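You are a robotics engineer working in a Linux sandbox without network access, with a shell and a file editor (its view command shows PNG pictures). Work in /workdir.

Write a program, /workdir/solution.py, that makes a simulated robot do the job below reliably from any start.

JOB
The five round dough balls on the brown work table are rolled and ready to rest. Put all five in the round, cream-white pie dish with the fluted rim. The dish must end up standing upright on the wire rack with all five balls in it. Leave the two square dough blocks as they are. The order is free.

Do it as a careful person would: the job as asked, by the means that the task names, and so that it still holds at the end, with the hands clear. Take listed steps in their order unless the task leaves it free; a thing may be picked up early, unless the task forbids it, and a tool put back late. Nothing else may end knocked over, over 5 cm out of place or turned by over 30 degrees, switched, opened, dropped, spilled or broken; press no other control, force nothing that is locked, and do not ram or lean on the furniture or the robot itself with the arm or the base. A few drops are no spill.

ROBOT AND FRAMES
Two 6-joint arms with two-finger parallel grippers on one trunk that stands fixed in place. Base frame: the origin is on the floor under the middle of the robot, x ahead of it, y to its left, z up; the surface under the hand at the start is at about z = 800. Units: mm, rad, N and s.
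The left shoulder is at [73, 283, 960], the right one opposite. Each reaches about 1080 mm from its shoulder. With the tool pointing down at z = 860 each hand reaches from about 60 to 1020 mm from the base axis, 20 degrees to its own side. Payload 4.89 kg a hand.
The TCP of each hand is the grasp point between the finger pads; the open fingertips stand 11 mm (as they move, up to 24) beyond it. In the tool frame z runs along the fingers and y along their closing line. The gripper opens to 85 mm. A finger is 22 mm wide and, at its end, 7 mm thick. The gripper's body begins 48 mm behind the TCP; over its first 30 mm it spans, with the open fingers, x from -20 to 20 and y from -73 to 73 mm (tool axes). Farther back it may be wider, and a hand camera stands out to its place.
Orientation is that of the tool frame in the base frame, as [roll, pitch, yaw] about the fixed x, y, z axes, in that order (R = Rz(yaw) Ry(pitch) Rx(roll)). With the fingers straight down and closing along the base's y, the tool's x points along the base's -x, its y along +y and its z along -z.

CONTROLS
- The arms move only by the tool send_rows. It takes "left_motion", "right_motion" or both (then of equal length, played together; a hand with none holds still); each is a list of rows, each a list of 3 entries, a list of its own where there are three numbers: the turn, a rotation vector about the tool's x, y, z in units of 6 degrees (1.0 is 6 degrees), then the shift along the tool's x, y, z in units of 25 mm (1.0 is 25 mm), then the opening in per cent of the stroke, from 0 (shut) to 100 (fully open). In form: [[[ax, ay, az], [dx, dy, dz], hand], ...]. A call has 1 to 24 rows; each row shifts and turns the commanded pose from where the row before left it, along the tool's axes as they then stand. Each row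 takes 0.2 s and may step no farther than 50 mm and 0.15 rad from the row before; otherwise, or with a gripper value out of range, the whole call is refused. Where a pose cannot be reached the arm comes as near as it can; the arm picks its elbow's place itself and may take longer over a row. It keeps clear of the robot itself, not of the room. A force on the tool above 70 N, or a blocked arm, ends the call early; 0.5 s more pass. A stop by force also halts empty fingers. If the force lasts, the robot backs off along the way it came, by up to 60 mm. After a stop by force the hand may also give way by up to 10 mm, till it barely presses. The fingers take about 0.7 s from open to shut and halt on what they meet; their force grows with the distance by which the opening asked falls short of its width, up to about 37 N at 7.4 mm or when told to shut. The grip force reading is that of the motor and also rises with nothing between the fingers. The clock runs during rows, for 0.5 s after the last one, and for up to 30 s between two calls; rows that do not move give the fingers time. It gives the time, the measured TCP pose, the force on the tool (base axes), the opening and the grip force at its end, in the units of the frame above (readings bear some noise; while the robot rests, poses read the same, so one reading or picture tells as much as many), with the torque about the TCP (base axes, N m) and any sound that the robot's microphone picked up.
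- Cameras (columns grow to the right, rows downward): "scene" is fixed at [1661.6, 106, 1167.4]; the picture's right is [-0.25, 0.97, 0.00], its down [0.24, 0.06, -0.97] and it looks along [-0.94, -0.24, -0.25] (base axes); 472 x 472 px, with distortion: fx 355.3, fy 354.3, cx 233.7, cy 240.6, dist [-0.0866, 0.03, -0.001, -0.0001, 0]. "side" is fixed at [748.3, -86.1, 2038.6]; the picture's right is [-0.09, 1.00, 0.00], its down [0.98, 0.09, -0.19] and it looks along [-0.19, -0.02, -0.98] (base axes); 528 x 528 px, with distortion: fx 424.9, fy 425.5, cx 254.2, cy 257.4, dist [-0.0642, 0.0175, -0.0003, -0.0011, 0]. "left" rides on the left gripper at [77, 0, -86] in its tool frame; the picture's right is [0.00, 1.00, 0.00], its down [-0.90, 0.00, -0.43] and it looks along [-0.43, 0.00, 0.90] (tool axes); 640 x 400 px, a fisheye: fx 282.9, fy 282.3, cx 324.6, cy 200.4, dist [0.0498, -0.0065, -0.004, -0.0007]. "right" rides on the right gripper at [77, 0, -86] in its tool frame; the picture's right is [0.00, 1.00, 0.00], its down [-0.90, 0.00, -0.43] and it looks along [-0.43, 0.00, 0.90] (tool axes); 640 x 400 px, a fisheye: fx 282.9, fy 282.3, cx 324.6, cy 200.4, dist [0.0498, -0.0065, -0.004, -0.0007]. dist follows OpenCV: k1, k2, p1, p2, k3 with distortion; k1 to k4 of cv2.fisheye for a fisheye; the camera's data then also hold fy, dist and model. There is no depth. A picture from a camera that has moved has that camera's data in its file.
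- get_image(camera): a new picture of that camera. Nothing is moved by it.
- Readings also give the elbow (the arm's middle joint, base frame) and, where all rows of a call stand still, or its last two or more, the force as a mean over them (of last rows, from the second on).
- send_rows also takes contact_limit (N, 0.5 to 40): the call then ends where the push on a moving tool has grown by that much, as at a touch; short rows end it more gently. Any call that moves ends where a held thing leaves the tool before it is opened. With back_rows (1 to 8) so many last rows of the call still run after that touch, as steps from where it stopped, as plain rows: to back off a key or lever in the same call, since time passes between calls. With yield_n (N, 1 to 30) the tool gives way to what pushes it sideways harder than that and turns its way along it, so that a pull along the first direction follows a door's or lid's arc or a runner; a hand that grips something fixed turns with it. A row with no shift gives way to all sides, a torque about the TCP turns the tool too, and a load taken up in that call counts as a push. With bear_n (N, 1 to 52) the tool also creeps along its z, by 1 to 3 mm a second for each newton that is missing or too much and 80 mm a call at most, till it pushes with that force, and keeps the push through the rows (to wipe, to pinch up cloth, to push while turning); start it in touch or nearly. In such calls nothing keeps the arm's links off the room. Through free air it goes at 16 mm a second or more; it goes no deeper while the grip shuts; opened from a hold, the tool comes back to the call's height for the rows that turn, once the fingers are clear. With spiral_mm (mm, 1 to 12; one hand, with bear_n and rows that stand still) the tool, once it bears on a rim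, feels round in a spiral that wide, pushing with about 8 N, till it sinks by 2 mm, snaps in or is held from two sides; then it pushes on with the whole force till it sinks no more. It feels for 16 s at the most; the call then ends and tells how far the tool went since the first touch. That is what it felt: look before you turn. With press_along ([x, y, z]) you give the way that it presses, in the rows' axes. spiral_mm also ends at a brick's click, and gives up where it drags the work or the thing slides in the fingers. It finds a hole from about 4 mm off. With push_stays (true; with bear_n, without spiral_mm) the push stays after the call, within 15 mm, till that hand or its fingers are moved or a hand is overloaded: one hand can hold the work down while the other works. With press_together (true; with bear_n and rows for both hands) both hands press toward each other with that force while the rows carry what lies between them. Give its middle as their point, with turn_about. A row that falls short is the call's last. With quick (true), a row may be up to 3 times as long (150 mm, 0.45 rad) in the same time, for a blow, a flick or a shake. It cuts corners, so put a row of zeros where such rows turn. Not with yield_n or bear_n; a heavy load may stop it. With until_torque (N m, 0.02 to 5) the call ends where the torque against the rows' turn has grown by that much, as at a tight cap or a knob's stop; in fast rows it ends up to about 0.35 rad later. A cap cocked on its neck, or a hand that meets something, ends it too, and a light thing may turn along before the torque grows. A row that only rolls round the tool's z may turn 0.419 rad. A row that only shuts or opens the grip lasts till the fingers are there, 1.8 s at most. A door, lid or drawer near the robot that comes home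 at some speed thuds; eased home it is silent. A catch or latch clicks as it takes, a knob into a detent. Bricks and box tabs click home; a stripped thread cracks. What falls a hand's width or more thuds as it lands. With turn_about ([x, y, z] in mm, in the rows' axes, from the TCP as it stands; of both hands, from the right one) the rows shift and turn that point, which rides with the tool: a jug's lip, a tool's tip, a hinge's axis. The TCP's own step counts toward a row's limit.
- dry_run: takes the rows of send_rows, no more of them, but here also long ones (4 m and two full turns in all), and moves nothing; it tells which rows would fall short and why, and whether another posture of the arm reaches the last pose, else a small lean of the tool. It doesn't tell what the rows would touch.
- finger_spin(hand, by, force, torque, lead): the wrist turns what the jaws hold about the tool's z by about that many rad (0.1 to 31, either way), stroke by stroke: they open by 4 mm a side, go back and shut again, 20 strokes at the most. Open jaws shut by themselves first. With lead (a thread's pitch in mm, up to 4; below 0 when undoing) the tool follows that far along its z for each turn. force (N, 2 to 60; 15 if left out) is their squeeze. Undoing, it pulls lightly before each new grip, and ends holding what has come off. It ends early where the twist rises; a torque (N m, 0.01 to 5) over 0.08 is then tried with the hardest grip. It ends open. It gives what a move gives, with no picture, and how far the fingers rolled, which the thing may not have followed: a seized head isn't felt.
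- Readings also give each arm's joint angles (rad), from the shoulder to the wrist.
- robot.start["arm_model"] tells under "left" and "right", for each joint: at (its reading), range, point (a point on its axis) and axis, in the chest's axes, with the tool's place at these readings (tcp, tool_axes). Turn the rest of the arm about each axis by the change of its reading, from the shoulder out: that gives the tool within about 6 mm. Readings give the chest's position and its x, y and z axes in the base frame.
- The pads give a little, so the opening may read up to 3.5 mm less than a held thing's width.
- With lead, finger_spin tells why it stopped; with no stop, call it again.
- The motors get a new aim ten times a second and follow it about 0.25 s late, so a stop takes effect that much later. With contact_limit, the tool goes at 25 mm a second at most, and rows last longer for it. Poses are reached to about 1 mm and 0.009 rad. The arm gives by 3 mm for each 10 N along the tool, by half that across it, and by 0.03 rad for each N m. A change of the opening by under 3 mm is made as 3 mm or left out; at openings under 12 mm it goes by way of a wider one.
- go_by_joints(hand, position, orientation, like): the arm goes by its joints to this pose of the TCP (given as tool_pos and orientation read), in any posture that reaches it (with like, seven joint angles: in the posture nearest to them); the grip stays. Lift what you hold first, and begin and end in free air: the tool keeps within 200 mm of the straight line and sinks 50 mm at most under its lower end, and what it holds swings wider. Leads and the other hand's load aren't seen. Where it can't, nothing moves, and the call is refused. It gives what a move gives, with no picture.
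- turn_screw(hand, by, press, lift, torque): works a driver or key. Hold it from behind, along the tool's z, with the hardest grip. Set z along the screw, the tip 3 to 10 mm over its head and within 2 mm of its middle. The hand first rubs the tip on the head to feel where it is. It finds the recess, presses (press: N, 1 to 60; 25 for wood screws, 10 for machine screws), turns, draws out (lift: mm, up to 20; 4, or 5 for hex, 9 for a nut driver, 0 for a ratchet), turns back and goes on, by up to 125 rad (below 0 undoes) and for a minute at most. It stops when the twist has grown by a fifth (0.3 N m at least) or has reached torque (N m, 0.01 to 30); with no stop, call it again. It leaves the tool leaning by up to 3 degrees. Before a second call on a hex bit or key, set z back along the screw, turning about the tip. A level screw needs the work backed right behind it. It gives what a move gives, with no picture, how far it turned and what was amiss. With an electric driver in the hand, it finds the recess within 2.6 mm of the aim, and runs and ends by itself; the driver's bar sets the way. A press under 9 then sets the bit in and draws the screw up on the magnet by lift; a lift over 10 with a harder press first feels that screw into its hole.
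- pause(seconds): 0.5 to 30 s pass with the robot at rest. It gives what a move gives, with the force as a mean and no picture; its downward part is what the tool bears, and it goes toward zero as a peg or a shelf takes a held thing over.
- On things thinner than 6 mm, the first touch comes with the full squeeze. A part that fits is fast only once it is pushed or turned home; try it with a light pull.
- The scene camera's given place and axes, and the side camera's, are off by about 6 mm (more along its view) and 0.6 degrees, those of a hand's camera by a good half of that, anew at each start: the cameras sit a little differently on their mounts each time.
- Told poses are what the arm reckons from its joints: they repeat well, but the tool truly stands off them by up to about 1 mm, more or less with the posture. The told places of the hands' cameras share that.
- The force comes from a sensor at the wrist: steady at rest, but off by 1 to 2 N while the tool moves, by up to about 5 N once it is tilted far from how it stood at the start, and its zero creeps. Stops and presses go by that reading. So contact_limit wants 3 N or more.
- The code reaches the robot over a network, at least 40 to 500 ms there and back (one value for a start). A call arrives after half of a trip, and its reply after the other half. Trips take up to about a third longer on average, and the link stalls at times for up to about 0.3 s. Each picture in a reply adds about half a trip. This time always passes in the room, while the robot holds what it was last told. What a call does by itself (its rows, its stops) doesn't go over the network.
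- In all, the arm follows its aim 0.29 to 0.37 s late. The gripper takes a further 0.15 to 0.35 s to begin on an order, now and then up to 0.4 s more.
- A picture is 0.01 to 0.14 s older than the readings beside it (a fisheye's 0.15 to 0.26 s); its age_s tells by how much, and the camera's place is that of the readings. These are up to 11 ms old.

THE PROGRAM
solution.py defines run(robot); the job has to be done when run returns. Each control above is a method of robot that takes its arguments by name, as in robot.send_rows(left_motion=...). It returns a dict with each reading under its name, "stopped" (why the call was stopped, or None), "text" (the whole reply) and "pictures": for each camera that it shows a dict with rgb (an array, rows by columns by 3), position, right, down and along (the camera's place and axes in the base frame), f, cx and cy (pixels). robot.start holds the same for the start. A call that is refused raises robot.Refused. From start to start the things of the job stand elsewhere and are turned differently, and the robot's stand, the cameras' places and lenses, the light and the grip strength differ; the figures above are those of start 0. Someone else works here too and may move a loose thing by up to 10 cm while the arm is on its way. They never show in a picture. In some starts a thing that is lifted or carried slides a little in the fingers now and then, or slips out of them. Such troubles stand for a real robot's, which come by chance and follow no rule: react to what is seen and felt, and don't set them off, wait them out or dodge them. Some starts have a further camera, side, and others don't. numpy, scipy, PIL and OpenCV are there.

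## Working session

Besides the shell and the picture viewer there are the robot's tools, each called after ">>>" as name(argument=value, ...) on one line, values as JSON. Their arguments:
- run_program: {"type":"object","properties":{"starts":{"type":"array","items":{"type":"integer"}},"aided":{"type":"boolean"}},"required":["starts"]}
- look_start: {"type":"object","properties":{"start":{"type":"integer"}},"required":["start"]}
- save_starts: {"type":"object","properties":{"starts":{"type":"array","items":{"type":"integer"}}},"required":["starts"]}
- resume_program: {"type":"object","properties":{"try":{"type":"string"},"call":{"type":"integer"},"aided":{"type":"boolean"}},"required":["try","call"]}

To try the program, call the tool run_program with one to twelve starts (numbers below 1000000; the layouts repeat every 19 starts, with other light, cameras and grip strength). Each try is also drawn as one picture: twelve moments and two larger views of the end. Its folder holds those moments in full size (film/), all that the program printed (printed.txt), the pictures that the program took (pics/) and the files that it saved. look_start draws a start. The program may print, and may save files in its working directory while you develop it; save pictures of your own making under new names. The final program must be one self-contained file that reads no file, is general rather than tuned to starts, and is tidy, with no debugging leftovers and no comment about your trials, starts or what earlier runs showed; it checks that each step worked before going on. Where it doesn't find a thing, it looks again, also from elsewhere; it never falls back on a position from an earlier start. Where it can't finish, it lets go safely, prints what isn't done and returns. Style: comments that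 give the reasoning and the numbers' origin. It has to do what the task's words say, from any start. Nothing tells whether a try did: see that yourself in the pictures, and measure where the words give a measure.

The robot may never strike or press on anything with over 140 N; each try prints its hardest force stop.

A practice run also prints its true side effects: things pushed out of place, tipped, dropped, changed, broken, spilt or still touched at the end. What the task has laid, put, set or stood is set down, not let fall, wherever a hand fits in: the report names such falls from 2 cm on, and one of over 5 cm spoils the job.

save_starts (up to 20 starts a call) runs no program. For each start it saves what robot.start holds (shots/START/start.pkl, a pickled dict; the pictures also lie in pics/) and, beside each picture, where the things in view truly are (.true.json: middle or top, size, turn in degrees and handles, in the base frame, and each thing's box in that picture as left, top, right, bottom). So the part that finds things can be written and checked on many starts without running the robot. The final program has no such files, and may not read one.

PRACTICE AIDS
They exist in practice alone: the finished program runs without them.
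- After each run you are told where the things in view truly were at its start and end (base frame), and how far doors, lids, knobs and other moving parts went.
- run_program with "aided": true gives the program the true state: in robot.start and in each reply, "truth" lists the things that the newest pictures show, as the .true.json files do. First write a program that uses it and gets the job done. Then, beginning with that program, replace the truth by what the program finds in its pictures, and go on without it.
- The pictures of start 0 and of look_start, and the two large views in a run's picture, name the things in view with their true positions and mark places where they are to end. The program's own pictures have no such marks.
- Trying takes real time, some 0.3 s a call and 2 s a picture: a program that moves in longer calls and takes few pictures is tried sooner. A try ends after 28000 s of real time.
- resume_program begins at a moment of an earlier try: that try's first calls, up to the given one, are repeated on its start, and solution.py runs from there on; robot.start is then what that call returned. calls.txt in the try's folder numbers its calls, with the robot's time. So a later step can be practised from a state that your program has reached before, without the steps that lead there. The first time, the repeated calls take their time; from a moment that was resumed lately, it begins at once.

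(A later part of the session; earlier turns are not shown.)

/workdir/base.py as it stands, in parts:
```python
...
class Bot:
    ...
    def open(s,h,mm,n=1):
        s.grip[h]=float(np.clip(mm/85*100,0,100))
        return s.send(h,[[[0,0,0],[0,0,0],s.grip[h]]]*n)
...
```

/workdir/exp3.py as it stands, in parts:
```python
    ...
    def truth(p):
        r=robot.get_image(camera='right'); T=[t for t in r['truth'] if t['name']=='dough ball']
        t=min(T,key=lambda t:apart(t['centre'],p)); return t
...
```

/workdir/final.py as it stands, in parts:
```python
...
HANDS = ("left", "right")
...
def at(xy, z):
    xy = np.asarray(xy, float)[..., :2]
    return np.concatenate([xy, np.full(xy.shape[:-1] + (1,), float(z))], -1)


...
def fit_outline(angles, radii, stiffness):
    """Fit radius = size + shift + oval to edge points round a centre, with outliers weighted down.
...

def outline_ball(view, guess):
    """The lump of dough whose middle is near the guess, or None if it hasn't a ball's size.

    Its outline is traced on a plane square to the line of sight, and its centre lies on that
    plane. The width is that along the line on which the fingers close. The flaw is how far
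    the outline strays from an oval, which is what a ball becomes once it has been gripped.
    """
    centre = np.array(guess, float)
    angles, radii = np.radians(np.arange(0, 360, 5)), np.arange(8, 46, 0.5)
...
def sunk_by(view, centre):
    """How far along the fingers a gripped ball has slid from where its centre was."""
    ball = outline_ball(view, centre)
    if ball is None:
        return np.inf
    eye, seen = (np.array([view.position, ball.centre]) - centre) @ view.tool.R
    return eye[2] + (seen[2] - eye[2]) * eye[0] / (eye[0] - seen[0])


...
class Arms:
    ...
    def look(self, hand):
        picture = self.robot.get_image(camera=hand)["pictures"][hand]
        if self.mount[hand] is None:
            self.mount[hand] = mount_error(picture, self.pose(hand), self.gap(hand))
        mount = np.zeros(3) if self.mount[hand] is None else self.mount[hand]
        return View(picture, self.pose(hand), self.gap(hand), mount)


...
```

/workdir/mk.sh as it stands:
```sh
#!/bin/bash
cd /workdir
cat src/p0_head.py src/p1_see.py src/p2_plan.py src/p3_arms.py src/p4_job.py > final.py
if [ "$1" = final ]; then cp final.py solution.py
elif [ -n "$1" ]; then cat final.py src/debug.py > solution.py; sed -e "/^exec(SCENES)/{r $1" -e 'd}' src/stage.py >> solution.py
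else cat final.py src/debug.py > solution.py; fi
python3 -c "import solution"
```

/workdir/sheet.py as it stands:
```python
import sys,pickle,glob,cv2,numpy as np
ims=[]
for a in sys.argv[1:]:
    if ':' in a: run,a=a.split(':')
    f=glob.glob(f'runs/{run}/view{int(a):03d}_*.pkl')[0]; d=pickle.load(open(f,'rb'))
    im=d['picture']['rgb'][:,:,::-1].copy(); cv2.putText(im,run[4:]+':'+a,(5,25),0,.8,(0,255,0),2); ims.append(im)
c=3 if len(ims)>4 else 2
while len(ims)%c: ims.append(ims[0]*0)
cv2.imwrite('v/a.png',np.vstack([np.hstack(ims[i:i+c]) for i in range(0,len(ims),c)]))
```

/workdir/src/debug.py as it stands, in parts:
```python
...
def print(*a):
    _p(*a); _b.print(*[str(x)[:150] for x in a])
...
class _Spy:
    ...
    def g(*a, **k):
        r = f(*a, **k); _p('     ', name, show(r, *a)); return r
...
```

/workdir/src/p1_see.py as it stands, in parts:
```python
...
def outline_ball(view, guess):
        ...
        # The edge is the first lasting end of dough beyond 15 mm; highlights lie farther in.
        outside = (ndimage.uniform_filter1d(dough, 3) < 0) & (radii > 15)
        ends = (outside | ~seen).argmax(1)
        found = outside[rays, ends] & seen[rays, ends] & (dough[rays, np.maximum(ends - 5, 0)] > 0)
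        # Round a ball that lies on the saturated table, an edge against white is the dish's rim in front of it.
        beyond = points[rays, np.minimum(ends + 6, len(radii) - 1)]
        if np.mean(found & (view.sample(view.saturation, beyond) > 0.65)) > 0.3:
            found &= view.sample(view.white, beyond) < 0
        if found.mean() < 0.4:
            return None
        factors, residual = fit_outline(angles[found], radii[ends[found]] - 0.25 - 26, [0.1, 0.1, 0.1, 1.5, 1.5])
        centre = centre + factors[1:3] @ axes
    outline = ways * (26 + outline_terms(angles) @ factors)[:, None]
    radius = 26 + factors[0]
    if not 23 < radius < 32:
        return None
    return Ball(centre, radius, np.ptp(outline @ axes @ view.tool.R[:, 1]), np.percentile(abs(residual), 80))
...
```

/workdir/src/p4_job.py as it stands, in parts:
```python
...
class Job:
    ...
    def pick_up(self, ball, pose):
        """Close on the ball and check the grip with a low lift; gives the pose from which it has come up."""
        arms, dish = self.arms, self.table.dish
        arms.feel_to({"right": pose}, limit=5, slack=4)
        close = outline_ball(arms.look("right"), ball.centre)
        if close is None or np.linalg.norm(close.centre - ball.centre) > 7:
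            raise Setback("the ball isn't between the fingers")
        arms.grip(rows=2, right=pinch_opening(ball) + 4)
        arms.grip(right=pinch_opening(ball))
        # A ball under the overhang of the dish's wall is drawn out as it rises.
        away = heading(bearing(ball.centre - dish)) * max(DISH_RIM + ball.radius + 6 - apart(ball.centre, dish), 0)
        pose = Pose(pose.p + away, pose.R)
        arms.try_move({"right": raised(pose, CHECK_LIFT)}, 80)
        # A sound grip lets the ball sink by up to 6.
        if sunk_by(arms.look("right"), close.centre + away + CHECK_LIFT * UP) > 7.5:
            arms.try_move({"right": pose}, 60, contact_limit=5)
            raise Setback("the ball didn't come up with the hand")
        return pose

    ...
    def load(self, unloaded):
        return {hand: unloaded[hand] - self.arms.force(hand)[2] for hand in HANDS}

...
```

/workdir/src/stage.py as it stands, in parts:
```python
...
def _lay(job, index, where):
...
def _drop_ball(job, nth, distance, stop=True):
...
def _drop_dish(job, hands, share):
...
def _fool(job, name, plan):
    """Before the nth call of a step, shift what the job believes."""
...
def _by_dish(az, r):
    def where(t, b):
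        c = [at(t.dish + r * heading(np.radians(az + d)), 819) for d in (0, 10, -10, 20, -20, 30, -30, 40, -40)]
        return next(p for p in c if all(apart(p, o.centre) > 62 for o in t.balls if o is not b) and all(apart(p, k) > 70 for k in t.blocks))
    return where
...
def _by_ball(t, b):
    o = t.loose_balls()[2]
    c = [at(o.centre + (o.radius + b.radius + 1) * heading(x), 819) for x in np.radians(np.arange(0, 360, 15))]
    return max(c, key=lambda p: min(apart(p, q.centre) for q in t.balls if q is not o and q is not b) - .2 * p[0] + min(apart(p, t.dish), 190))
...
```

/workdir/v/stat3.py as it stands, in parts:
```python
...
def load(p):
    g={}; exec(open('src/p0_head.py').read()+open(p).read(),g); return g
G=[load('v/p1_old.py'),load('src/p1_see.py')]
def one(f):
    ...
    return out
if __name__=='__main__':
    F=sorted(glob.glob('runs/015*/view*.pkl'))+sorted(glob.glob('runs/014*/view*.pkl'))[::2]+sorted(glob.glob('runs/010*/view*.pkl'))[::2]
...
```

>>> run_program(starts=[20,23,25,29,32,33,34,35], aided=true)

```text
start 20: the program ran to its end; ended at 334 s after 180 calls; force stops 0; side effects: none; picture: runs/016_start20/film.png
truly, at the start (base frame, mm): dough ball middle [653.0, -45.0, 820.0]; pie dish top [423.0, -62.0, 807.0], turned -104.0 degrees; dough ball middle [647.0, 33.0, 820.0]; dough ball middle [666.0, 165.0, 818.0]; dough ball middle [627.0, 279.0, 819.0]; dough ball middle [463.0, 254.0, 819.0]; pie dish middle [423.0, -62.0, 822.0], turned -104.0 degrees; rack top [834.0, -277.0, 818.0], turned -174.0 degrees; dough block middle [522.0, -269.0, 811.0]; dough block middle [468.0, -272.0, 811.0]; clear bottle middle [760.0, 570.0, 1164.0], turned -90.0 degrees; baking powder bottle middle [885.0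, 575.0, 1169.0], turned 0.0 degrees; cooling rack middle [834.0, -277.0, 809.0], turned -174.0 degrees; blue bottle middle [1000.0, 580.0, 1174.0], turned -90.0 degrees
truly, at the end (base frame, mm): dough ball middle [833.0, -274.0, 845.0]; pie dish top [833.0, -274.0, 825.0], turned -99.0 degrees; dough ball middle [806.0, -216.0, 846.0]; dough ball middle [879.0, -226.0, 843.0]; dough ball middle [877.0, -317.0, 844.0]; dough ball middle [789.0, -318.0, 844.0]; pie dish middle [833.0, -274.0, 840.0], turned -99.0 degrees; rack top [834.0, -277.0, 818.0], turned -174.0 degrees; dough block middle [522.0, -269.0, 811.0]
Setback: staged: the held thing left the tool.
Setback: the ball didn't come up with the hand.
Setback: the ball didn't come up with the hand.
Setback: the ball didn't come up with the hand.
Done: the dish stands on the rack with all five balls.

start 23: the program ran to its end; ended at 300 s after 146 calls; force stops 0; side effects: none; picture: runs/016_start23/film.png
truly, at the start (base frame, mm): dough ball middle [703.0, -45.0, 820.0]; pie dish top [454.0, -83.0, 807.0], turned -170.0 degrees; dough ball middle [697.0, 33.0, 820.0]; dough ball middle [716.0, 165.0, 818.0]; dough ball middle [677.0, 279.0, 819.0]; dough ball middle [513.0, 254.0, 819.0]; pie dish middle [454.0, -83.0, 822.0], turned -170.0 degrees; rack top [870.0, -443.0, 818.0], turned 90.0 degrees; dough block middle [572.0, -269.0, 811.0]; dough block middle [518.0, -272.0, 811.0]; clear bottle middle [810.0, 570.0, 1164.0], turned -90.0 degrees; cooling rack middle [870.0, -443.0, 809.0], turned 90.0 degrees; pale folded dough middle [514.0, 735.0, 1089.0]; steel dough pan middle [590.0, 735.0, 1085.0], turned -88.0 degrees
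truly, at the end (base frame, mm): dough ball middle [867.0, -359.0, 845.0]; pie dish top [864.0, -359.0, 825.0], turned -146.0 degrees; dough ball middle [837.0, -416.0, 845.0]; dough ball middle [807.0, -332.0, 843.0]; dough ball middle [925.0, -388.0, 844.0]; dough ball middle [895.0, -301.0, 844.0]; pie dish middle [864.0, -359.0, 840.0], turned -146.0 degrees; rack top [870.0, -443.0, 818.0], turned 90.0 degrees; dough block middle [572.0, -269.0, 811.0]; dough block middle [518.0, -272.0, 811.0]
Done: the dish stands on the rack with all five balls.

start 25: the program ran to its end; ended at 252 s after 133 calls; force stops 0; side effects: none; picture: runs/016_start25/film.png
truly, at the start (base frame, mm): dough ball middle [653.0, -95.0, 820.0]; pie dish top [449.0, -64.0, 807.0], turned -82.0 degrees; dough ball middle [647.0, -17.0, 820.0]; dough ball middle [666.0, 115.0, 818.0]; dough ball middle [627.0, 229.0, 819.0]; dough ball middle [463.0, 204.0, 819.0]; pie dish middle [449.0, -64.0, 822.0], turned -82.0 degrees; rack top [904.0, -389.0, 818.0], turned -8.0 degrees; clear bottle middle [760.0, 520.0, 1164.0], turned -90.0 degrees; dough block middle [522.0, -319.0, 811.0]; dough block middle [468.0, -322.0, 811.0]; lid middle [760.0, 520.0, 1263.0], turned -90.0 degrees; glossy yellow dough middle [609.0, 685.0, 1088.0]; steel dough pan middle [540.0, 685.0, 1085.0], turned -88.0 degrees; baking powder bottle middle [885.0, 525.0, 1169.0], turned 0.0 degrees; pale folded dough middle [464.0, 685.0, 1089.0]
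truly, at the end (base frame, mm): dough ball middle [801.0, -436.0, 845.0]; pie dish top [831.0, -380.0, 825.0], turned -60.0 degrees; dough ball middle [832.0, -378.0, 845.0]; dough ball middle [776.0, -351.0, 843.0]; dough ball middle [889.0, -410.0, 843.0]; dough ball middle [862.0, -323.0, 844.0]; pie dish middle [831.0, -380.0, 840.0], turned -60.0 degrees; rack top [904.0, -389.0, 818.0], turned -8.0 degrees; pale folded dough middle [464.0, 685.0, 1089.0]; dough block middle [522.0, -319.0, 811.0]
Done: the dish stands on the rack with all five balls.

start 29: the program ran to its end; ended at 282 s after 145 calls; force stops 0; side effects: none; picture: runs/016_start29/film.png
truly, at the start (base frame, mm): dough ball middle [653.0, -45.0, 820.0]; pie dish top [417.0, -71.0, 807.0], turned 108.0 degrees; dough ball middle [647.0, 33.0, 820.0]; dough ball middle [666.0, 165.0, 818.0]; dough ball middle [627.0, 279.0, 819.0]; dough ball middle [463.0, 254.0, 819.0]; pie dish middle [417.0, -71.0, 822.0], turned 108.0 degrees; rack top [947.0, -277.0, 818.0], turned 3.0 degrees; dough block middle [522.0, -269.0, 811.0]; dough block middle [468.0, -272.0, 811.0]; clear bottle middle [760.0, 570.0, 1164.0], turned -90.0 degrees; lid middle [760.0, 570.0, 1263.0], turned -90.0 degrees; baking powder bottle middle [885.0, 575.0, 1169.0], turned 0.0 degrees
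truly, at the end (base frame, mm): dough ball middle [984.0, -317.0, 845.0]; pie dish top [929.0, -277.0, 825.0], turned 121.0 degrees; dough ball middle [931.0, -276.0, 845.0]; dough ball middle [970.0, -223.0, 843.0]; dough ball middle [882.0, -238.0, 844.0]; dough ball middle [890.0, -329.0, 842.0]; pie dish middle [929.0, -277.0, 840.0], turned 121.0 degrees; rack top [947.0, -277.0, 818.0], turned 3.0 degrees; dough block middle [522.0, -269.0, 811.0]
Setback: the ball didn't come up with the hand.
Setback: staged: the held thing left the tool.
Done: the dish stands on the rack with all five balls.

start 32: the program ran to its end; ended at 229 s after 130 calls; force stops 0; side effects: none; picture: runs/016_start32/film.png
truly, at the start (base frame, mm): dough ball middle [653.0, -45.0, 820.0]; pie dish top [412.0, -104.0, 807.0], turned -88.0 degrees; dough ball middle [647.0, 33.0, 820.0]; dough ball middle [666.0, 165.0, 818.0]; dough ball middle [627.0, 279.0, 819.0]; dough ball middle [463.0, 254.0, 819.0]; pie dish middle [412.0, -104.0, 822.0], turned -88.0 degrees; rack top [914.0, -289.0, 818.0], turned 109.0 degrees; clear bottle middle [760.0, 570.0, 1164.0], turned -90.0 degrees; dough block middle [522.0, -269.0, 811.0]; dough block middle [468.0, -272.0, 811.0]; lid middle [760.0, 570.0, 1263.0], turned -90.0 degrees; steel dough pan middle [540.0, 735.0, 1085.0], turned -88.0 degrees; glossy yellow dough middle [609.0, 735.0, 1088.0]; pale folded dough middle [464.0, 735.0, 1089.0]; baking powder bottle middle [885.0, 575.0, 1169.0], turned 0.0 degrees
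truly, at the end (base frame, mm): dough ball middle [913.0, -287.0, 845.0]; pie dish top [913.0, -288.0, 825.0], turned -72.0 degrees; dough ball middle [878.0, -340.0, 845.0]; dough ball middle [860.0, -253.0, 843.0]; dough ball middle [970.0, -325.0, 843.0]; dough ball middle [949.0, -236.0, 843.0]; pie dish middle [913.0, -288.0, 840.0], turned -72.0 degrees; rack top [914.0, -289.0, 818.0], turned 109.0 degrees; dough block middle [522.0, -269.0, 811.0]
Setback: staged: the held thing left the tool.
Done: the dish stands on the rack with all five balls.

start 33: the program ran to its end; ended at 269 s after 134 calls; force stops 0; side effects: none; picture: runs/016_start33/film.png
truly, at the start (base frame, mm): dough ball middle [603.0, -45.0, 820.0]; pie dish top [420.0, -82.0, 807.0], turned 87.0 degrees; dough ball middle [597.0, 33.0, 820.0]; dough ball middle [616.0, 165.0, 818.0]; dough ball middle [577.0, 279.0, 819.0]; dough ball middle [413.0, 254.0, 819.0]; pie dish middle [420.0, -82.0, 822.0], turned 87.0 degrees; rack top [874.0, -324.0, 818.0], turned 89.0 degrees; dough block middle [472.0, -269.0, 811.0]; dough block middle [418.0, -272.0, 811.0]; clear bottle middle [710.0, 570.0, 1164.0], turned -90.0 degrees; cooling rack middle [874.0, -324.0, 809.0], turned 89.0 degrees
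truly, at the end (base frame, mm): dough ball middle [873.0, -325.0, 845.0]; pie dish top [872.0, -327.0, 825.0], turned 107.0 degrees; dough ball middle [840.0, -381.0, 845.0]; dough ball middle [905.0, -269.0, 842.0]; dough ball middle [927.0, -359.0, 842.0]; dough ball middle [817.0, -296.0, 844.0]; pie dish middle [872.0, -327.0, 840.0], turned 107.0 degrees; rack top [874.0, -324.0, 818.0], turned 89.0 degrees
Setback: staged: the held thing left the tool.
Done: the dish stands on the rack with all five balls.

start 34: the program ran to its end; ended at 297 s after 159 calls; force stops 0; side effects: none; picture: runs/016_start34/film.png
truly, at the start (base frame, mm): dough ball middle [653.0, -95.0, 820.0]; pie dish top [412.0, -60.0, 807.0], turned -90.0 degrees; dough ball middle [647.0, -17.0, 820.0]; dough ball middle [666.0, 115.0, 818.0]; dough ball middle [627.0, 229.0, 819.0]; dough ball middle [463.0, 204.0, 819.0]; pie dish middle [412.0, -60.0, 822.0], turned -90.0 degrees; rack top [768.0, -380.0, 818.0], turned 6.0 degrees; clear bottle middle [760.0, 520.0, 1164.0], turned -90.0 degrees; lid middle [760.0, 520.0, 1263.0], turned -90.0 degrees; dough block middle [522.0, -319.0, 811.0]; dough block middle [468.0, -322.0, 811.0]; baking powder bottle middle [885.0, 525.0, 1169.0], turned 0.0 degrees; glossy yellow dough middle [609.0, 685.0, 1088.0]; lid middle [885.0, 525.0, 1273.0], turned 0.0 degrees; cooling rack middle [768.0, -380.0, 809.0], turned 6.0 degrees
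truly, at the end (base frame, mm): dough ball middle [813.0, -418.0, 845.0]; pie dish top [768.0, -376.0, 825.0], turned -84.0 degrees; dough ball middle [770.0, -373.0, 845.0]; dough ball middle [814.0, -327.0, 843.0]; dough ball middle [724.0, -331.0, 844.0]; dough ball middle [724.0, -422.0, 844.0]; pie dish middle [768.0, -376.0, 840.0], turned -84.0 degrees; rack top [768.0, -380.0, 818.0], turned 6.0 degrees; pale folded dough middle [464.0, 685.0, 1089.0]; dough block middle [522.0, -319.0, 811.0]
Setback: the ball didn't come up with the hand.
Setback: the ball didn't come up with the hand.
Done: the dish stands on the rack with all five balls.

start 35: the program ran to its end; ended at 249 s after 134 calls; force stops 0; side effects: none; picture: runs/016_start35/film.png
truly, at the start (base frame, mm): dough ball middle [603.0, -95.0, 820.0]; pie dish top [350.0, -140.0, 807.0], turned -172.0 degrees; dough ball middle [597.0, -17.0, 820.0]; dough ball middle [616.0, 115.0, 818.0]; dough ball middle [577.0, 229.0, 819.0]; dough ball middle [413.0, 204.0, 819.0]; pie dish middle [350.0, -140.0, 822.0], turned -172.0 degrees; rack top [714.0, -291.0, 818.0], turned -177.0 degrees; cooling rack middle [714.0, -291.0, 809.0], turned -177.0 degrees; clear bottle middle [710.0, 520.0, 1164.0], turned -90.0 degrees; dough block middle [472.0, -319.0, 811.0]; dough block middle [418.0, -322.0, 811.0]; baking powder bottle middle [835.0, 525.0, 1169.0], turned 0.0 degrees; steel dough pan middle [490.0, 685.0, 1085.0], turned -88.0 degrees; blue bottle middle [950.0, 530.0, 1174.0], turned -90.0 degrees; pale folded dough middle [414.0, 685.0, 1089.0]
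truly, at the end (base frame, mm): dough ball middle [718.0, -290.0, 848.0]; pie dish top [717.0, -289.0, 825.0], turned 179.0 degrees; dough ball middle [664.0, -320.0, 845.0]; dough ball middle [686.0, -234.0, 843.0]; dough ball middle [754.0, -345.0, 844.0]; dough ball middle [774.0, -253.0, 844.0]; pie dish middle [717.0, -289.0, 840.0], turned 179.0 degrees; rack top [716.0, -292.0, 818.0], turned -178.0 degrees; pale folded dough middle [414.0, 685.0, 1089.0]; cooling rack middle [716.0, -292.0, 809.0], turned -178.0 degrees; clear bottle middle [710.0, 520.0, 1164.0], turned -90.0 degrees; steel dough pan middle [490.0, 685.0, 1085.0], turned -88.0 degrees
Done: the dish stands on the rack with all five balls.
```

```bash
cd /workdir && cat > v/pinch.py <<'E'
import re,glob,sys,numpy as np
for d in sorted(sum([glob.glob(f'runs/{a}_*') for a in sys.argv[1:]],[])):
    L=[l for l in open(d+'/log.txt').read().split('\n') if 'truth' not in l]
    for i,l in enumerate(L):
        if 'sunk_by' not in l: continue
        s=float(l.split()[1]); rows=[]
        for m in L[i-6:i]:
            r=re.search(r'\[(\d+)\] t=([\d.]+) R n(\d+) p\((\S+) (\S+) (\S+)\) F\((\S+) (\S+) (\S+)\).* o([\d.]+)/([\d.]+) g([-\d.]+)',m)
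            if r: rows.append([*map(float,r.groups()),'STOP' in m])
        rows=rows[-4:]
        if len(rows)<4: continue
        a=rows[0]
        print('BAD' if s>7.5 else 'ok ',d[5:].ljust(13),int(a[0]),f'sunk {s:5.1f} at ({a[3]:.0f},{a[4]:.0f},{a[5]:.1f}) w{a[10]-18:.1f}',*[f'[o{r[9]:.1f}/{r[10]:.1f} g{r[11]:.1f} Fz{r[8]:.1f}{" STOP" if r[12] else ""}]' for r in rows[1:]])
E
python3 v/pinch.py 012 013 014 015 016 > v/pinch.txt; grep -c ^ok v/pinch.txt; grep ^BAD v/pinch.txt; echo; grep ^ok v/pinch.txt | grep STOP
```

```text
203
BAD 012_start105  58 sunk   inf at (665,165,824.7) w47.6 [o47.3/46.9 g0.3 Fz0.2] [o42.9/42.9 g0.1 Fz0.1] [o42.9/42.9 g0.1 Fz-1.0]
BAD 012_start106  12 sunk  15.0 at (603,-45,825.1) w31.8 [o46.5/45.8 g0.1 Fz-0.1 STOP] [o42.5/41.8 g0.2 Fz0.3] [o42.5/41.8 g0.0 Fz-0.8]
BAD 012_start107  76 sunk   8.9 at (624,275,826.5) w29.4 [o43.7/43.4 g0.1 Fz0.4 STOP] [o39.7/39.4 g0.2 Fz0.5] [o39.7/39.4 g0.0 Fz-1.3]
BAD 012_start110  26 sunk  10.8 at (652,-97,824.3) w51.7 [o49.7/49.9 g0.2 Fz0.6 STOP] [o46.1/45.9 g0.3 Fz0.2] [o45.6/45.9 g0.4 Fz-1.0]
BAD 014_start24   104 sunk  14.7 at (778,-227,843.1) w52.1 [o50.5/50.3 g0.1 Fz0.2] [o46.5/46.3 g0.4 Fz0.6] [o46.5/46.3 g0.5 Fz-0.7]
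BAD 014_start25   40 sunk  15.6 at (652,-96,824.5) w53.8 [o47.6/49.8 g0.8 Fz0.5] [o46.0/45.8 g0.2 Fz0.5 STOP] [o46.4/45.8 g0.0 Fz-0.2]
BAD 015_start20   10 sunk  15.2 at (652,-46,825.1) w53.3 [o50.4/49.9 g0.1 Fz0.3] [o46.4/45.9 g0.0 Fz-0.1 STOP] [o46.4/45.9 g0.1 Fz-0.7]
BAD 015_start23   84 sunk  11.1 at (613,-60,825.2) w52.9 [o48.3/47.8 g0.3 Fz0.1] [o42.0/43.8 g1.3 Fz0.0] [o42.0/43.8 g1.0 Fz-1.5]
BAD 015_start29   10 sunk  16.3 at (652,-45,825.0) w53.6 [o50.5/50.0 g0.5 Fz0.6] [o46.5/46.0 g0.0 Fz0.2 STOP] [o46.5/46.0 g0.0 Fz-0.4]
BAD 015_start29   59 sunk  15.0 at (638,39,825.1) w54.9 [o47.7/48.0 g0.0 Fz0.7 STOP] [o43.7/44.0 g0.4 Fz0.4] [o43.7/44.0 g0.0 Fz0.0]
BAD 015_start31   10 sunk  15.1 at (652,-45,824.7) w53.6 [o50.3/50.0 g0.4 Fz0.3] [o46.2/46.0 g0.0 Fz0.1 STOP] [o46.2/46.0 g0.0 Fz-0.4]
BAD 015_start31   187 sunk  15.7 at (576,-8,825.6) w58.7 [o51.7/51.2 g0.0 Fz0.1] [o47.6/47.2 g0.1 Fz0.0] [o47.6/47.2 g0.1 Fz-0.6]
BAD 016_start20   46 sunk   inf at (564,-15,825.3) w56.5 [o50.4/50.4 g0.7 Fz0.2] [o45.6/46.4 g1.2 Fz0.0] [o45.6/46.4 g0.7 Fz-0.9]
BAD 016_start20   107 sunk   inf at (566,-20,825.3) w55.1 [o49.1/49.3 g0.1 Fz-0.2] [o44.9/45.3 g0.9 Fz-0.2] [o44.5/45.3 g0.3 Fz-1.1]
BAD 016_start20   120 sunk   inf at (577,-18,824.4) w53.0 [o48.4/47.9 g0.1 Fz0.4] [o42.8/43.9 g0.6 Fz0.6] [o42.4/43.9 g0.5 Fz-1.3]
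BAD 016_start29   10 sunk  15.9 at (653,-45,824.9) w53.0 [o50.5/49.9 g0.6 Fz0.4] [o46.5/45.9 g0.0 Fz0.3 STOP] [o46.5/45.9 g0.0 Fz-0.2]
BAD 016_start34   30 sunk   inf at (359,89,824.9) w58.4 [o47.3/47.2 g0.1 Fz0.1] [o42.5/43.2 g0.9 Fz0.6] [o42.5/43.2 g0.6 Fz-1.3]
BAD 016_start34   107 sunk   inf at (358,93,825.2) w58.5 [o47.3/46.7 g0.2 Fz0.4] [o42.5/42.7 g1.1 Fz0.9] [o42.5/42.7 g0.6 Fz-1.4]

ok  012_start104  60 sunk   1.4 at (616,164,825.0) w28.6 [o42.5/42.6 g0.0 Fz-1.1 STOP] [o38.9/38.6 g0.4 Fz-0.7] [o38.9/38.6 g0.4 Fz-0.3]
```

View /workdir/runs/016_start20/film.png

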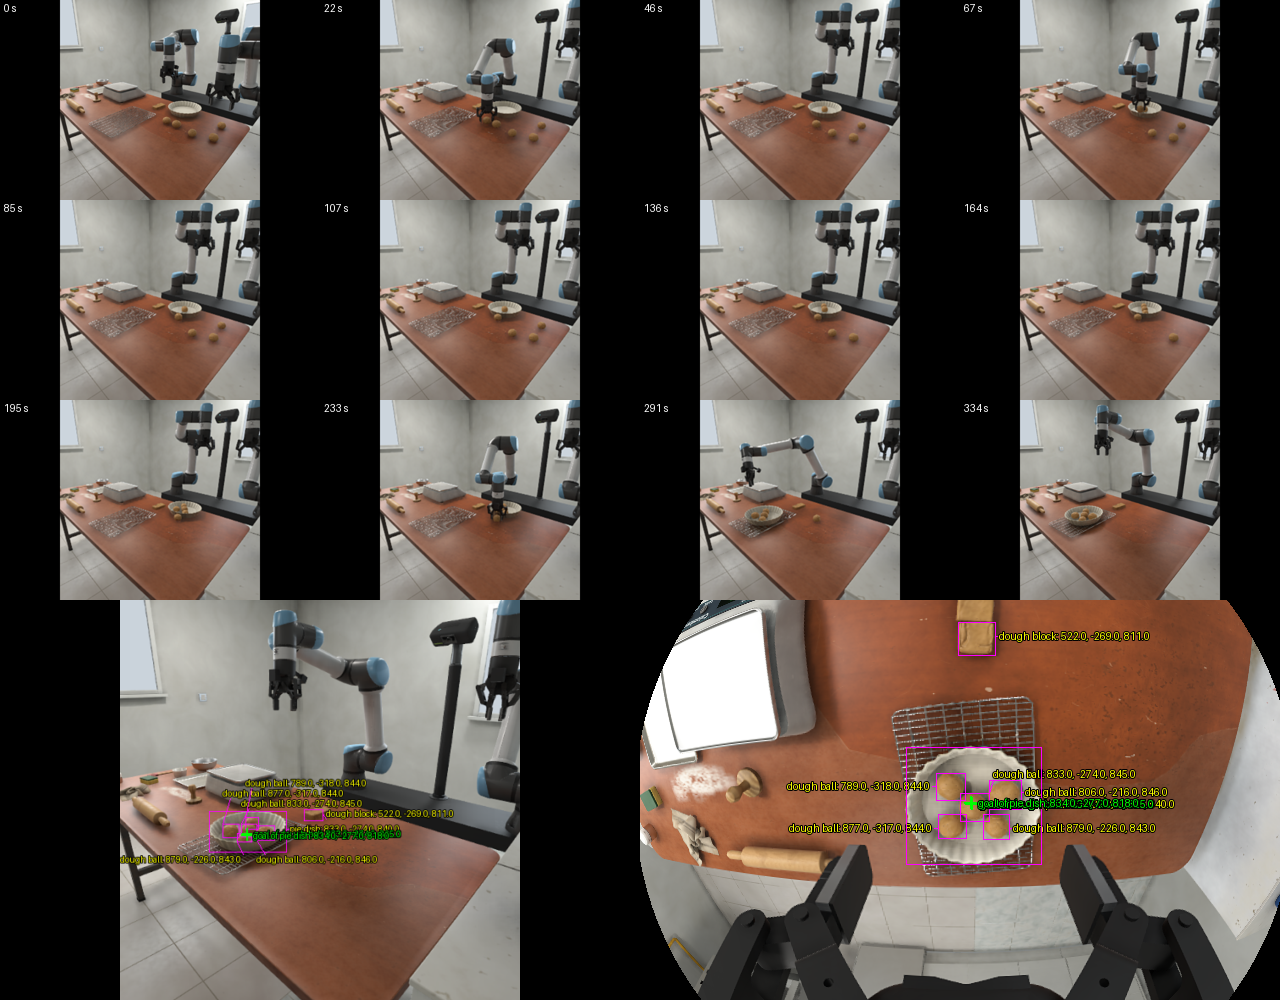

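```bash
cd /workdir && python3 sheet.py 016_start20:47 51 112 125 016_start34:35 112; for r in 016_start20:50 016_start20:111 016_start34:34; do grep -A4 "\[${r#*:}\] t=" runs/${r%:*}/log.txt | cut -c1-130; done
```

```text
   [50] t=97.8 R n2 p(575.5 -12.3 840.9) F(-0.5 0.3 -0.9) T(-0.04 -0.10 -0.01) o45.6/46.4 g0.7 
      truth dough ball [575.0, -12.0, 837.0] None None
   [51] pic right
      sunk_by inf
   [52] t=99.3 R n2 p(576.1 -11.7 825.5) F(-0.7 -0.4 0.8) T(0.07 -0.08 0.01) o45.6/46.4 g0.6 
   [111] t=208.0 R n2 p(578.2 -16.6 840.8) F(-0.6 0.0 -1.1) T(-0.01 -0.11 -0.01) o44.5/45.3 g0.3 
      truth dough ball [577.0, -17.0, 835.0] None None
   [112] pic right
      sunk_by inf
   [113] t=209.5 R n2 p(578.8 -16.0 825.3) F(0.3 0.0 0.2) T(0.05 0.02 0.01) o44.9/45.3 g0.6 
   [34] t=64.8 R n2 p(357.4 92.5 841.1) F(0.1 -0.1 -1.3) T(0.02 0.03 -0.01) o42.5/43.2 g0.6 
      truth dough ball [358.0, 94.0, 835.0] None None
   [35] pic right
      sunk_by inf
   [36] t=66.3 R n3 p(357.5 92.6 825.4) F(-0.3 -0.2 0.6) T(0.04 -0.01 0.01) o42.5/43.2 g0.3 
```

View /workdir/v/a.png

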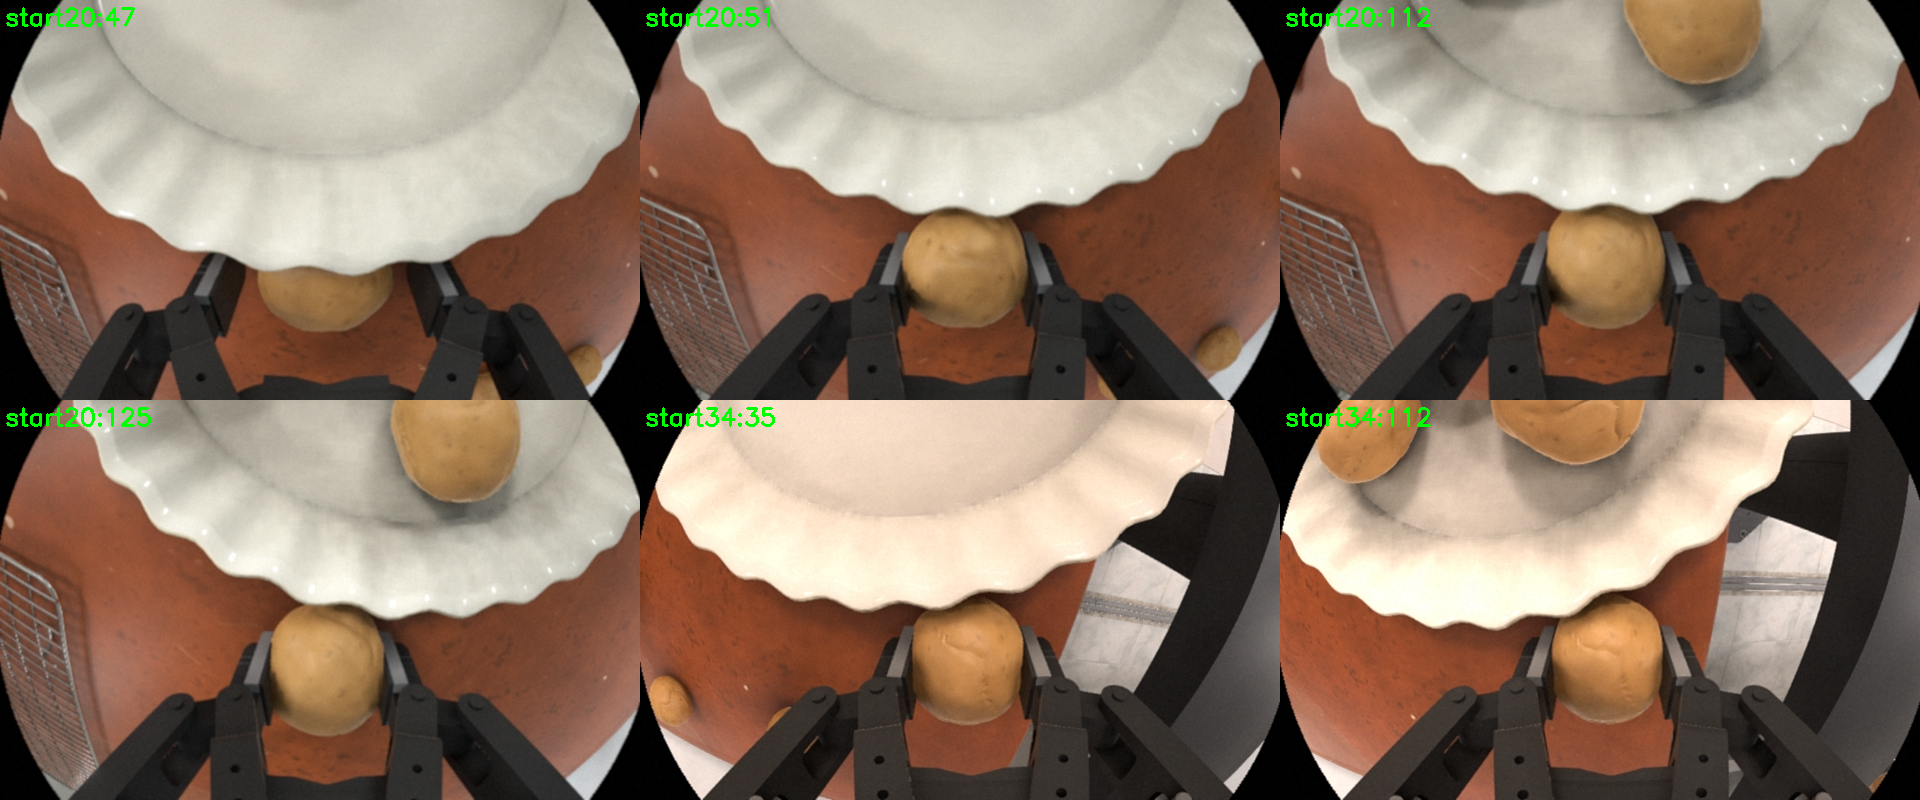

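```bash
cd /workdir && cat > v/tsunk2.py <<'E'
import re,glob,pickle,numpy as np
from multiprocessing import Pool
S=open('src/p0_head.py').read()+open('src/p1_see.py').read()
G=[]
for th in (0.55,0.5,0.45,0.4,0.33,0.25):
    g={}; exec(S.replace('if found.mean() < 0.4:',f'if found.mean() < {th}:'),g); G.append(g)
def one(a):
    f,s=a; d=pickle.load(open(f,'rb')); g=G[0]
    v=g['View'](d['picture'],g['Pose'](d['p'],d['R']),d['opening'],d['mount']); R=d['R']
    h=3+22*abs(R[2,2])+11*abs(R[2,0])-19; c=d['p']-R[:,2]*h/R[2,2]
    T=[np.array(t['centre']) for t in d['truth'] or [] if t['name']=='dough ball' and 'centre' in t]
    tz=min(T,key=lambda t:np.linalg.norm(t-c))[2] if T else np.nan
    return f[5:-10],s,c[2]-tz,[g['sunk_by'](v,c) for g in G]
if __name__=='__main__':
    A=[]
    for d in sorted(glob.glob('runs/01[2456]_*')):
        t=open(d+'/log.txt').read()
        for n,s in re.findall(r'\[(\d+)\] pic right\n(?:.*truth.*\n)*\s+sunk_by (\S+)',t): A.append((f'{d}/view{int(n):03d}_right.pkl',float(s)))
    X=Pool(4).map(one,A)
    print(len(X),'inf by threshold',np.isinf([x[3] for x in X]).sum(0))
    for x in X:
        if np.isinf(x[3][2]) or x[1]>6.5: print(x[0],x[1],'true sink',round(x[2],1),np.round(x[3],1))
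E
python3 v/tsunk2.py
```

```text
214 inf by threshold [136  69  40  16   6   1]
012_start100/view063 3.1 true sink nan [inf inf inf 6.2 6.2 6.2]
012_start100/view079 2.9 true sink nan [inf inf inf 5.7 5.7 5.7]
012_start102/view047 1.5 true sink nan [inf inf inf 4.1 4.1 4.1]
012_start104/view080 3.0 true sink nan [inf inf inf 5.7 5.7 5.7]
012_start105/view047 3.0 true sink nan [inf inf inf  6.  6.  6.]
012_start105/view063 inf true sink nan [inf inf inf inf inf inf]
012_start105/view076 1.4 true sink nan [inf inf inf 5.1 5.1 5.1]
012_start106/view016 15.0 true sink nan [18.9 18.9 18.9 18.9 18.9 18.9]
012_start106/view061 3.1 true sink nan [inf inf inf 7.7 7.7 7.7]
012_start107/view080 8.9 true sink nan [ inf  inf 13.6 13.6 13.6 13.6]
012_start108/view047 2.2 true sink nan [inf inf inf 5.5 5.5 5.5]
012_start108/view079 4.8 true sink nan [ inf  inf  inf  inf  inf 10.4]
012_start109/view063 2.9 true sink nan [inf inf inf 5.6 5.6 5.6]
012_start110/view031 10.8 true sink nan [12.5 12.5 12.5 12.5 12.5 12.5]
012_start110/view092 2.6 true sink nan [inf inf inf inf 6.1 6.1]
012_start111/view079 2.2 true sink nan [inf inf inf inf 5.4 5.4]
014_start20/view143 0.0 true sink 2.0 [inf inf inf 3.3 3.3 3.3]
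014_start21/view047 2.0 true sink 1.4 [inf inf inf 6.2 6.2 6.2]
014_start23/view057 3.4 true sink 0.9 [inf inf inf  6.  6.  6.]
014_start23/view111 5.4 true sink 3.1 [inf inf inf inf 8.4 8.4]
014_start24/view109 14.7 true sink 13.6 [ inf  inf 17.4 17.4 17.4 17.4]
014_start25/view045 15.6 true sink 13.9 [18.7 18.7 18.7 18.7 18.7 18.7]
014_start25/view146 2.0 true sink 2.1 [inf inf inf  5.  5.  5.]
014_start26/view049 1.7 true sink 1.5 [inf inf inf 6.1 6.1 6.1]
014_start26/view083 3.5 true sink 3.1 [inf inf inf inf 9.1 9.1]
014_start28/view079 3.2 true sink 1.3 [inf inf inf 7.1 7.1 7.1]
014_start29/view047 1.9 true sink 1.8 [inf inf inf 5.7 5.7 5.7]
014_start29/view079 1.9 true sink 1.8 [inf inf inf inf 6.7 6.7]
014_start30/view047 2.7 true sink 1.6 [inf inf inf 6.5 6.5 6.5]
014_start30/view079 3.3 true sink 1.6 [inf inf inf 6.2 6.2 6.2]
015_start20/view015 15.2 true sink 13.5 [17.9 17.9 17.9 17.9 17.9 17.9]
015_start23/view089 11.1 true sink 0.3 [inf inf inf inf inf 6.5]
015_start26/view067 4.0 true sink 2.6 [inf inf inf 7.3 7.3 7.3]
015_start29/view015 16.3 true sink 13.8 [20. 20. 20. 20. 20. 20.]
015_start29/view028 2.8 true sink -0.7 [inf inf inf inf 5.4 5.4]
015_start29/view064 15.0 true sink 16.0 [18.6 18.6 18.6 18.6 18.6 18.6]
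015_start29/view093 3.2 true sink 1.7 [inf inf inf 5.5 5.5 5.5]
015_start29/view125 1.9 true sink 1.4 [inf inf inf inf 5.6 5.6]
015_start31/view015 15.1 true sink 13.7 [16.9 16.9 16.9 16.9 16.9 16.9]
015_start31/view108 2.0 true sink 2.3 [inf inf inf 6.5 6.5 6.5]
015_start31/view192 15.7 true sink 16.4 [16.9 16.9 16.9 16.9 16.9 16.9]
016_start20/view051 inf true sink -1.1 [inf inf inf inf inf 3.5]
016_start20/view112 inf true sink -0.2 [inf inf inf inf inf 2.2]
016_start20/view125 inf true sink -0.7 [inf inf inf inf inf 0.6]
016_start23/view039 5.7 true sink 1.3 [inf inf inf inf 4.8 4.8]
016_start29/view015 15.9 true sink 13.7 [19.2 19.2 19.2 19.2 19.2 19.2]
016_start29/view044 3.2 true sink 2.1 [inf inf inf 5.6 5.6 5.6]
016_start33/view063 2.0 true sink 1.7 [inf inf inf 6.3 6.3 6.3]
016_start33/view079 3.5 true sink 2.4 [inf inf inf 6.7 6.7 6.7]
016_start34/view035 inf true sink 0.1 [inf inf inf inf 4.7 4.7]
016_start34/view112 inf true sink 0.2 [inf inf inf inf 5.6 5.6]
```

```bash
cd /workdir && python3 - <<'E'
def sub(f,a,b):
    s=open(f).read(); assert s.count(a)==1,(f,a); open(f,'w').write(s.replace(a,b))
P='src/p1_see.py'; J='src/p4_job.py'
sub(P,'def outline_ball(view, guess):','def outline_ball(view, guess, in_hand=False):')
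sub(P,'''        if found.mean() < 0.4:
            return None
        factors, residual = fit_outline(angles[found], radii[ends[found]]''','''        # Between the fingers, the pads alone hide half of the outline.
        if found.mean() < (0.25 if in_hand else 0.4):
            return None
        factors, residual = fit_outline(angles[found], radii[ends[found]]''')
sub(P,'    ball = outline_ball(view, centre)\n','    ball = outline_ball(view, centre, in_hand=True)\n')
sub(J,'outline_ball(arms.look("right"), ball.centre)','outline_ball(arms.look("right"), ball.centre, in_hand=True)')
sub(J,'DISH_RIM + ball.radius + 6 -','DISH_RIM + ball.radius + 10 -')
E
cat > v/scenes4.py <<'E'
def _both(j, *fs):
    for f in fs: f(j)
scenes = {
 20: lambda j: _drop_ball(j, (2,), 125),
 34: lambda j: _lay(j, 1, _by_dish(110, 158)),
 36: lambda j: _drop_ball(j, (1, 3, 5), 112),
 37: lambda j: _lay(j, 1, _by_block),
 38: lambda j: _lay(j, 2, _by_ball) ,
 39: lambda j: _lay(j, 3, lambda t, b: at(b.centre + [85, 50, 0], 819)),
 40: lambda j: _drop_dish(j, HANDS, 0.3),
 41: lambda j: _drop_dish(j, HANDS, 0.68),
 42: lambda j: _drop_ball(j, (4, 6), 60, False),
 43: lambda j: (_fool(j, 'carry_dish', {1: ('rack', [-90, -40])}),),
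}
E
sed -i 's/    o = t.loose_balls()\[2\]/    o = max((q for q in t.loose_balls() if q is not b), key=lambda q: q.centre[0])/' src/stage.py
./mk.sh v/scenes4.py; awk 'length>120{print FILENAME": "FNR}' final.py
```

```text
(no output)
```

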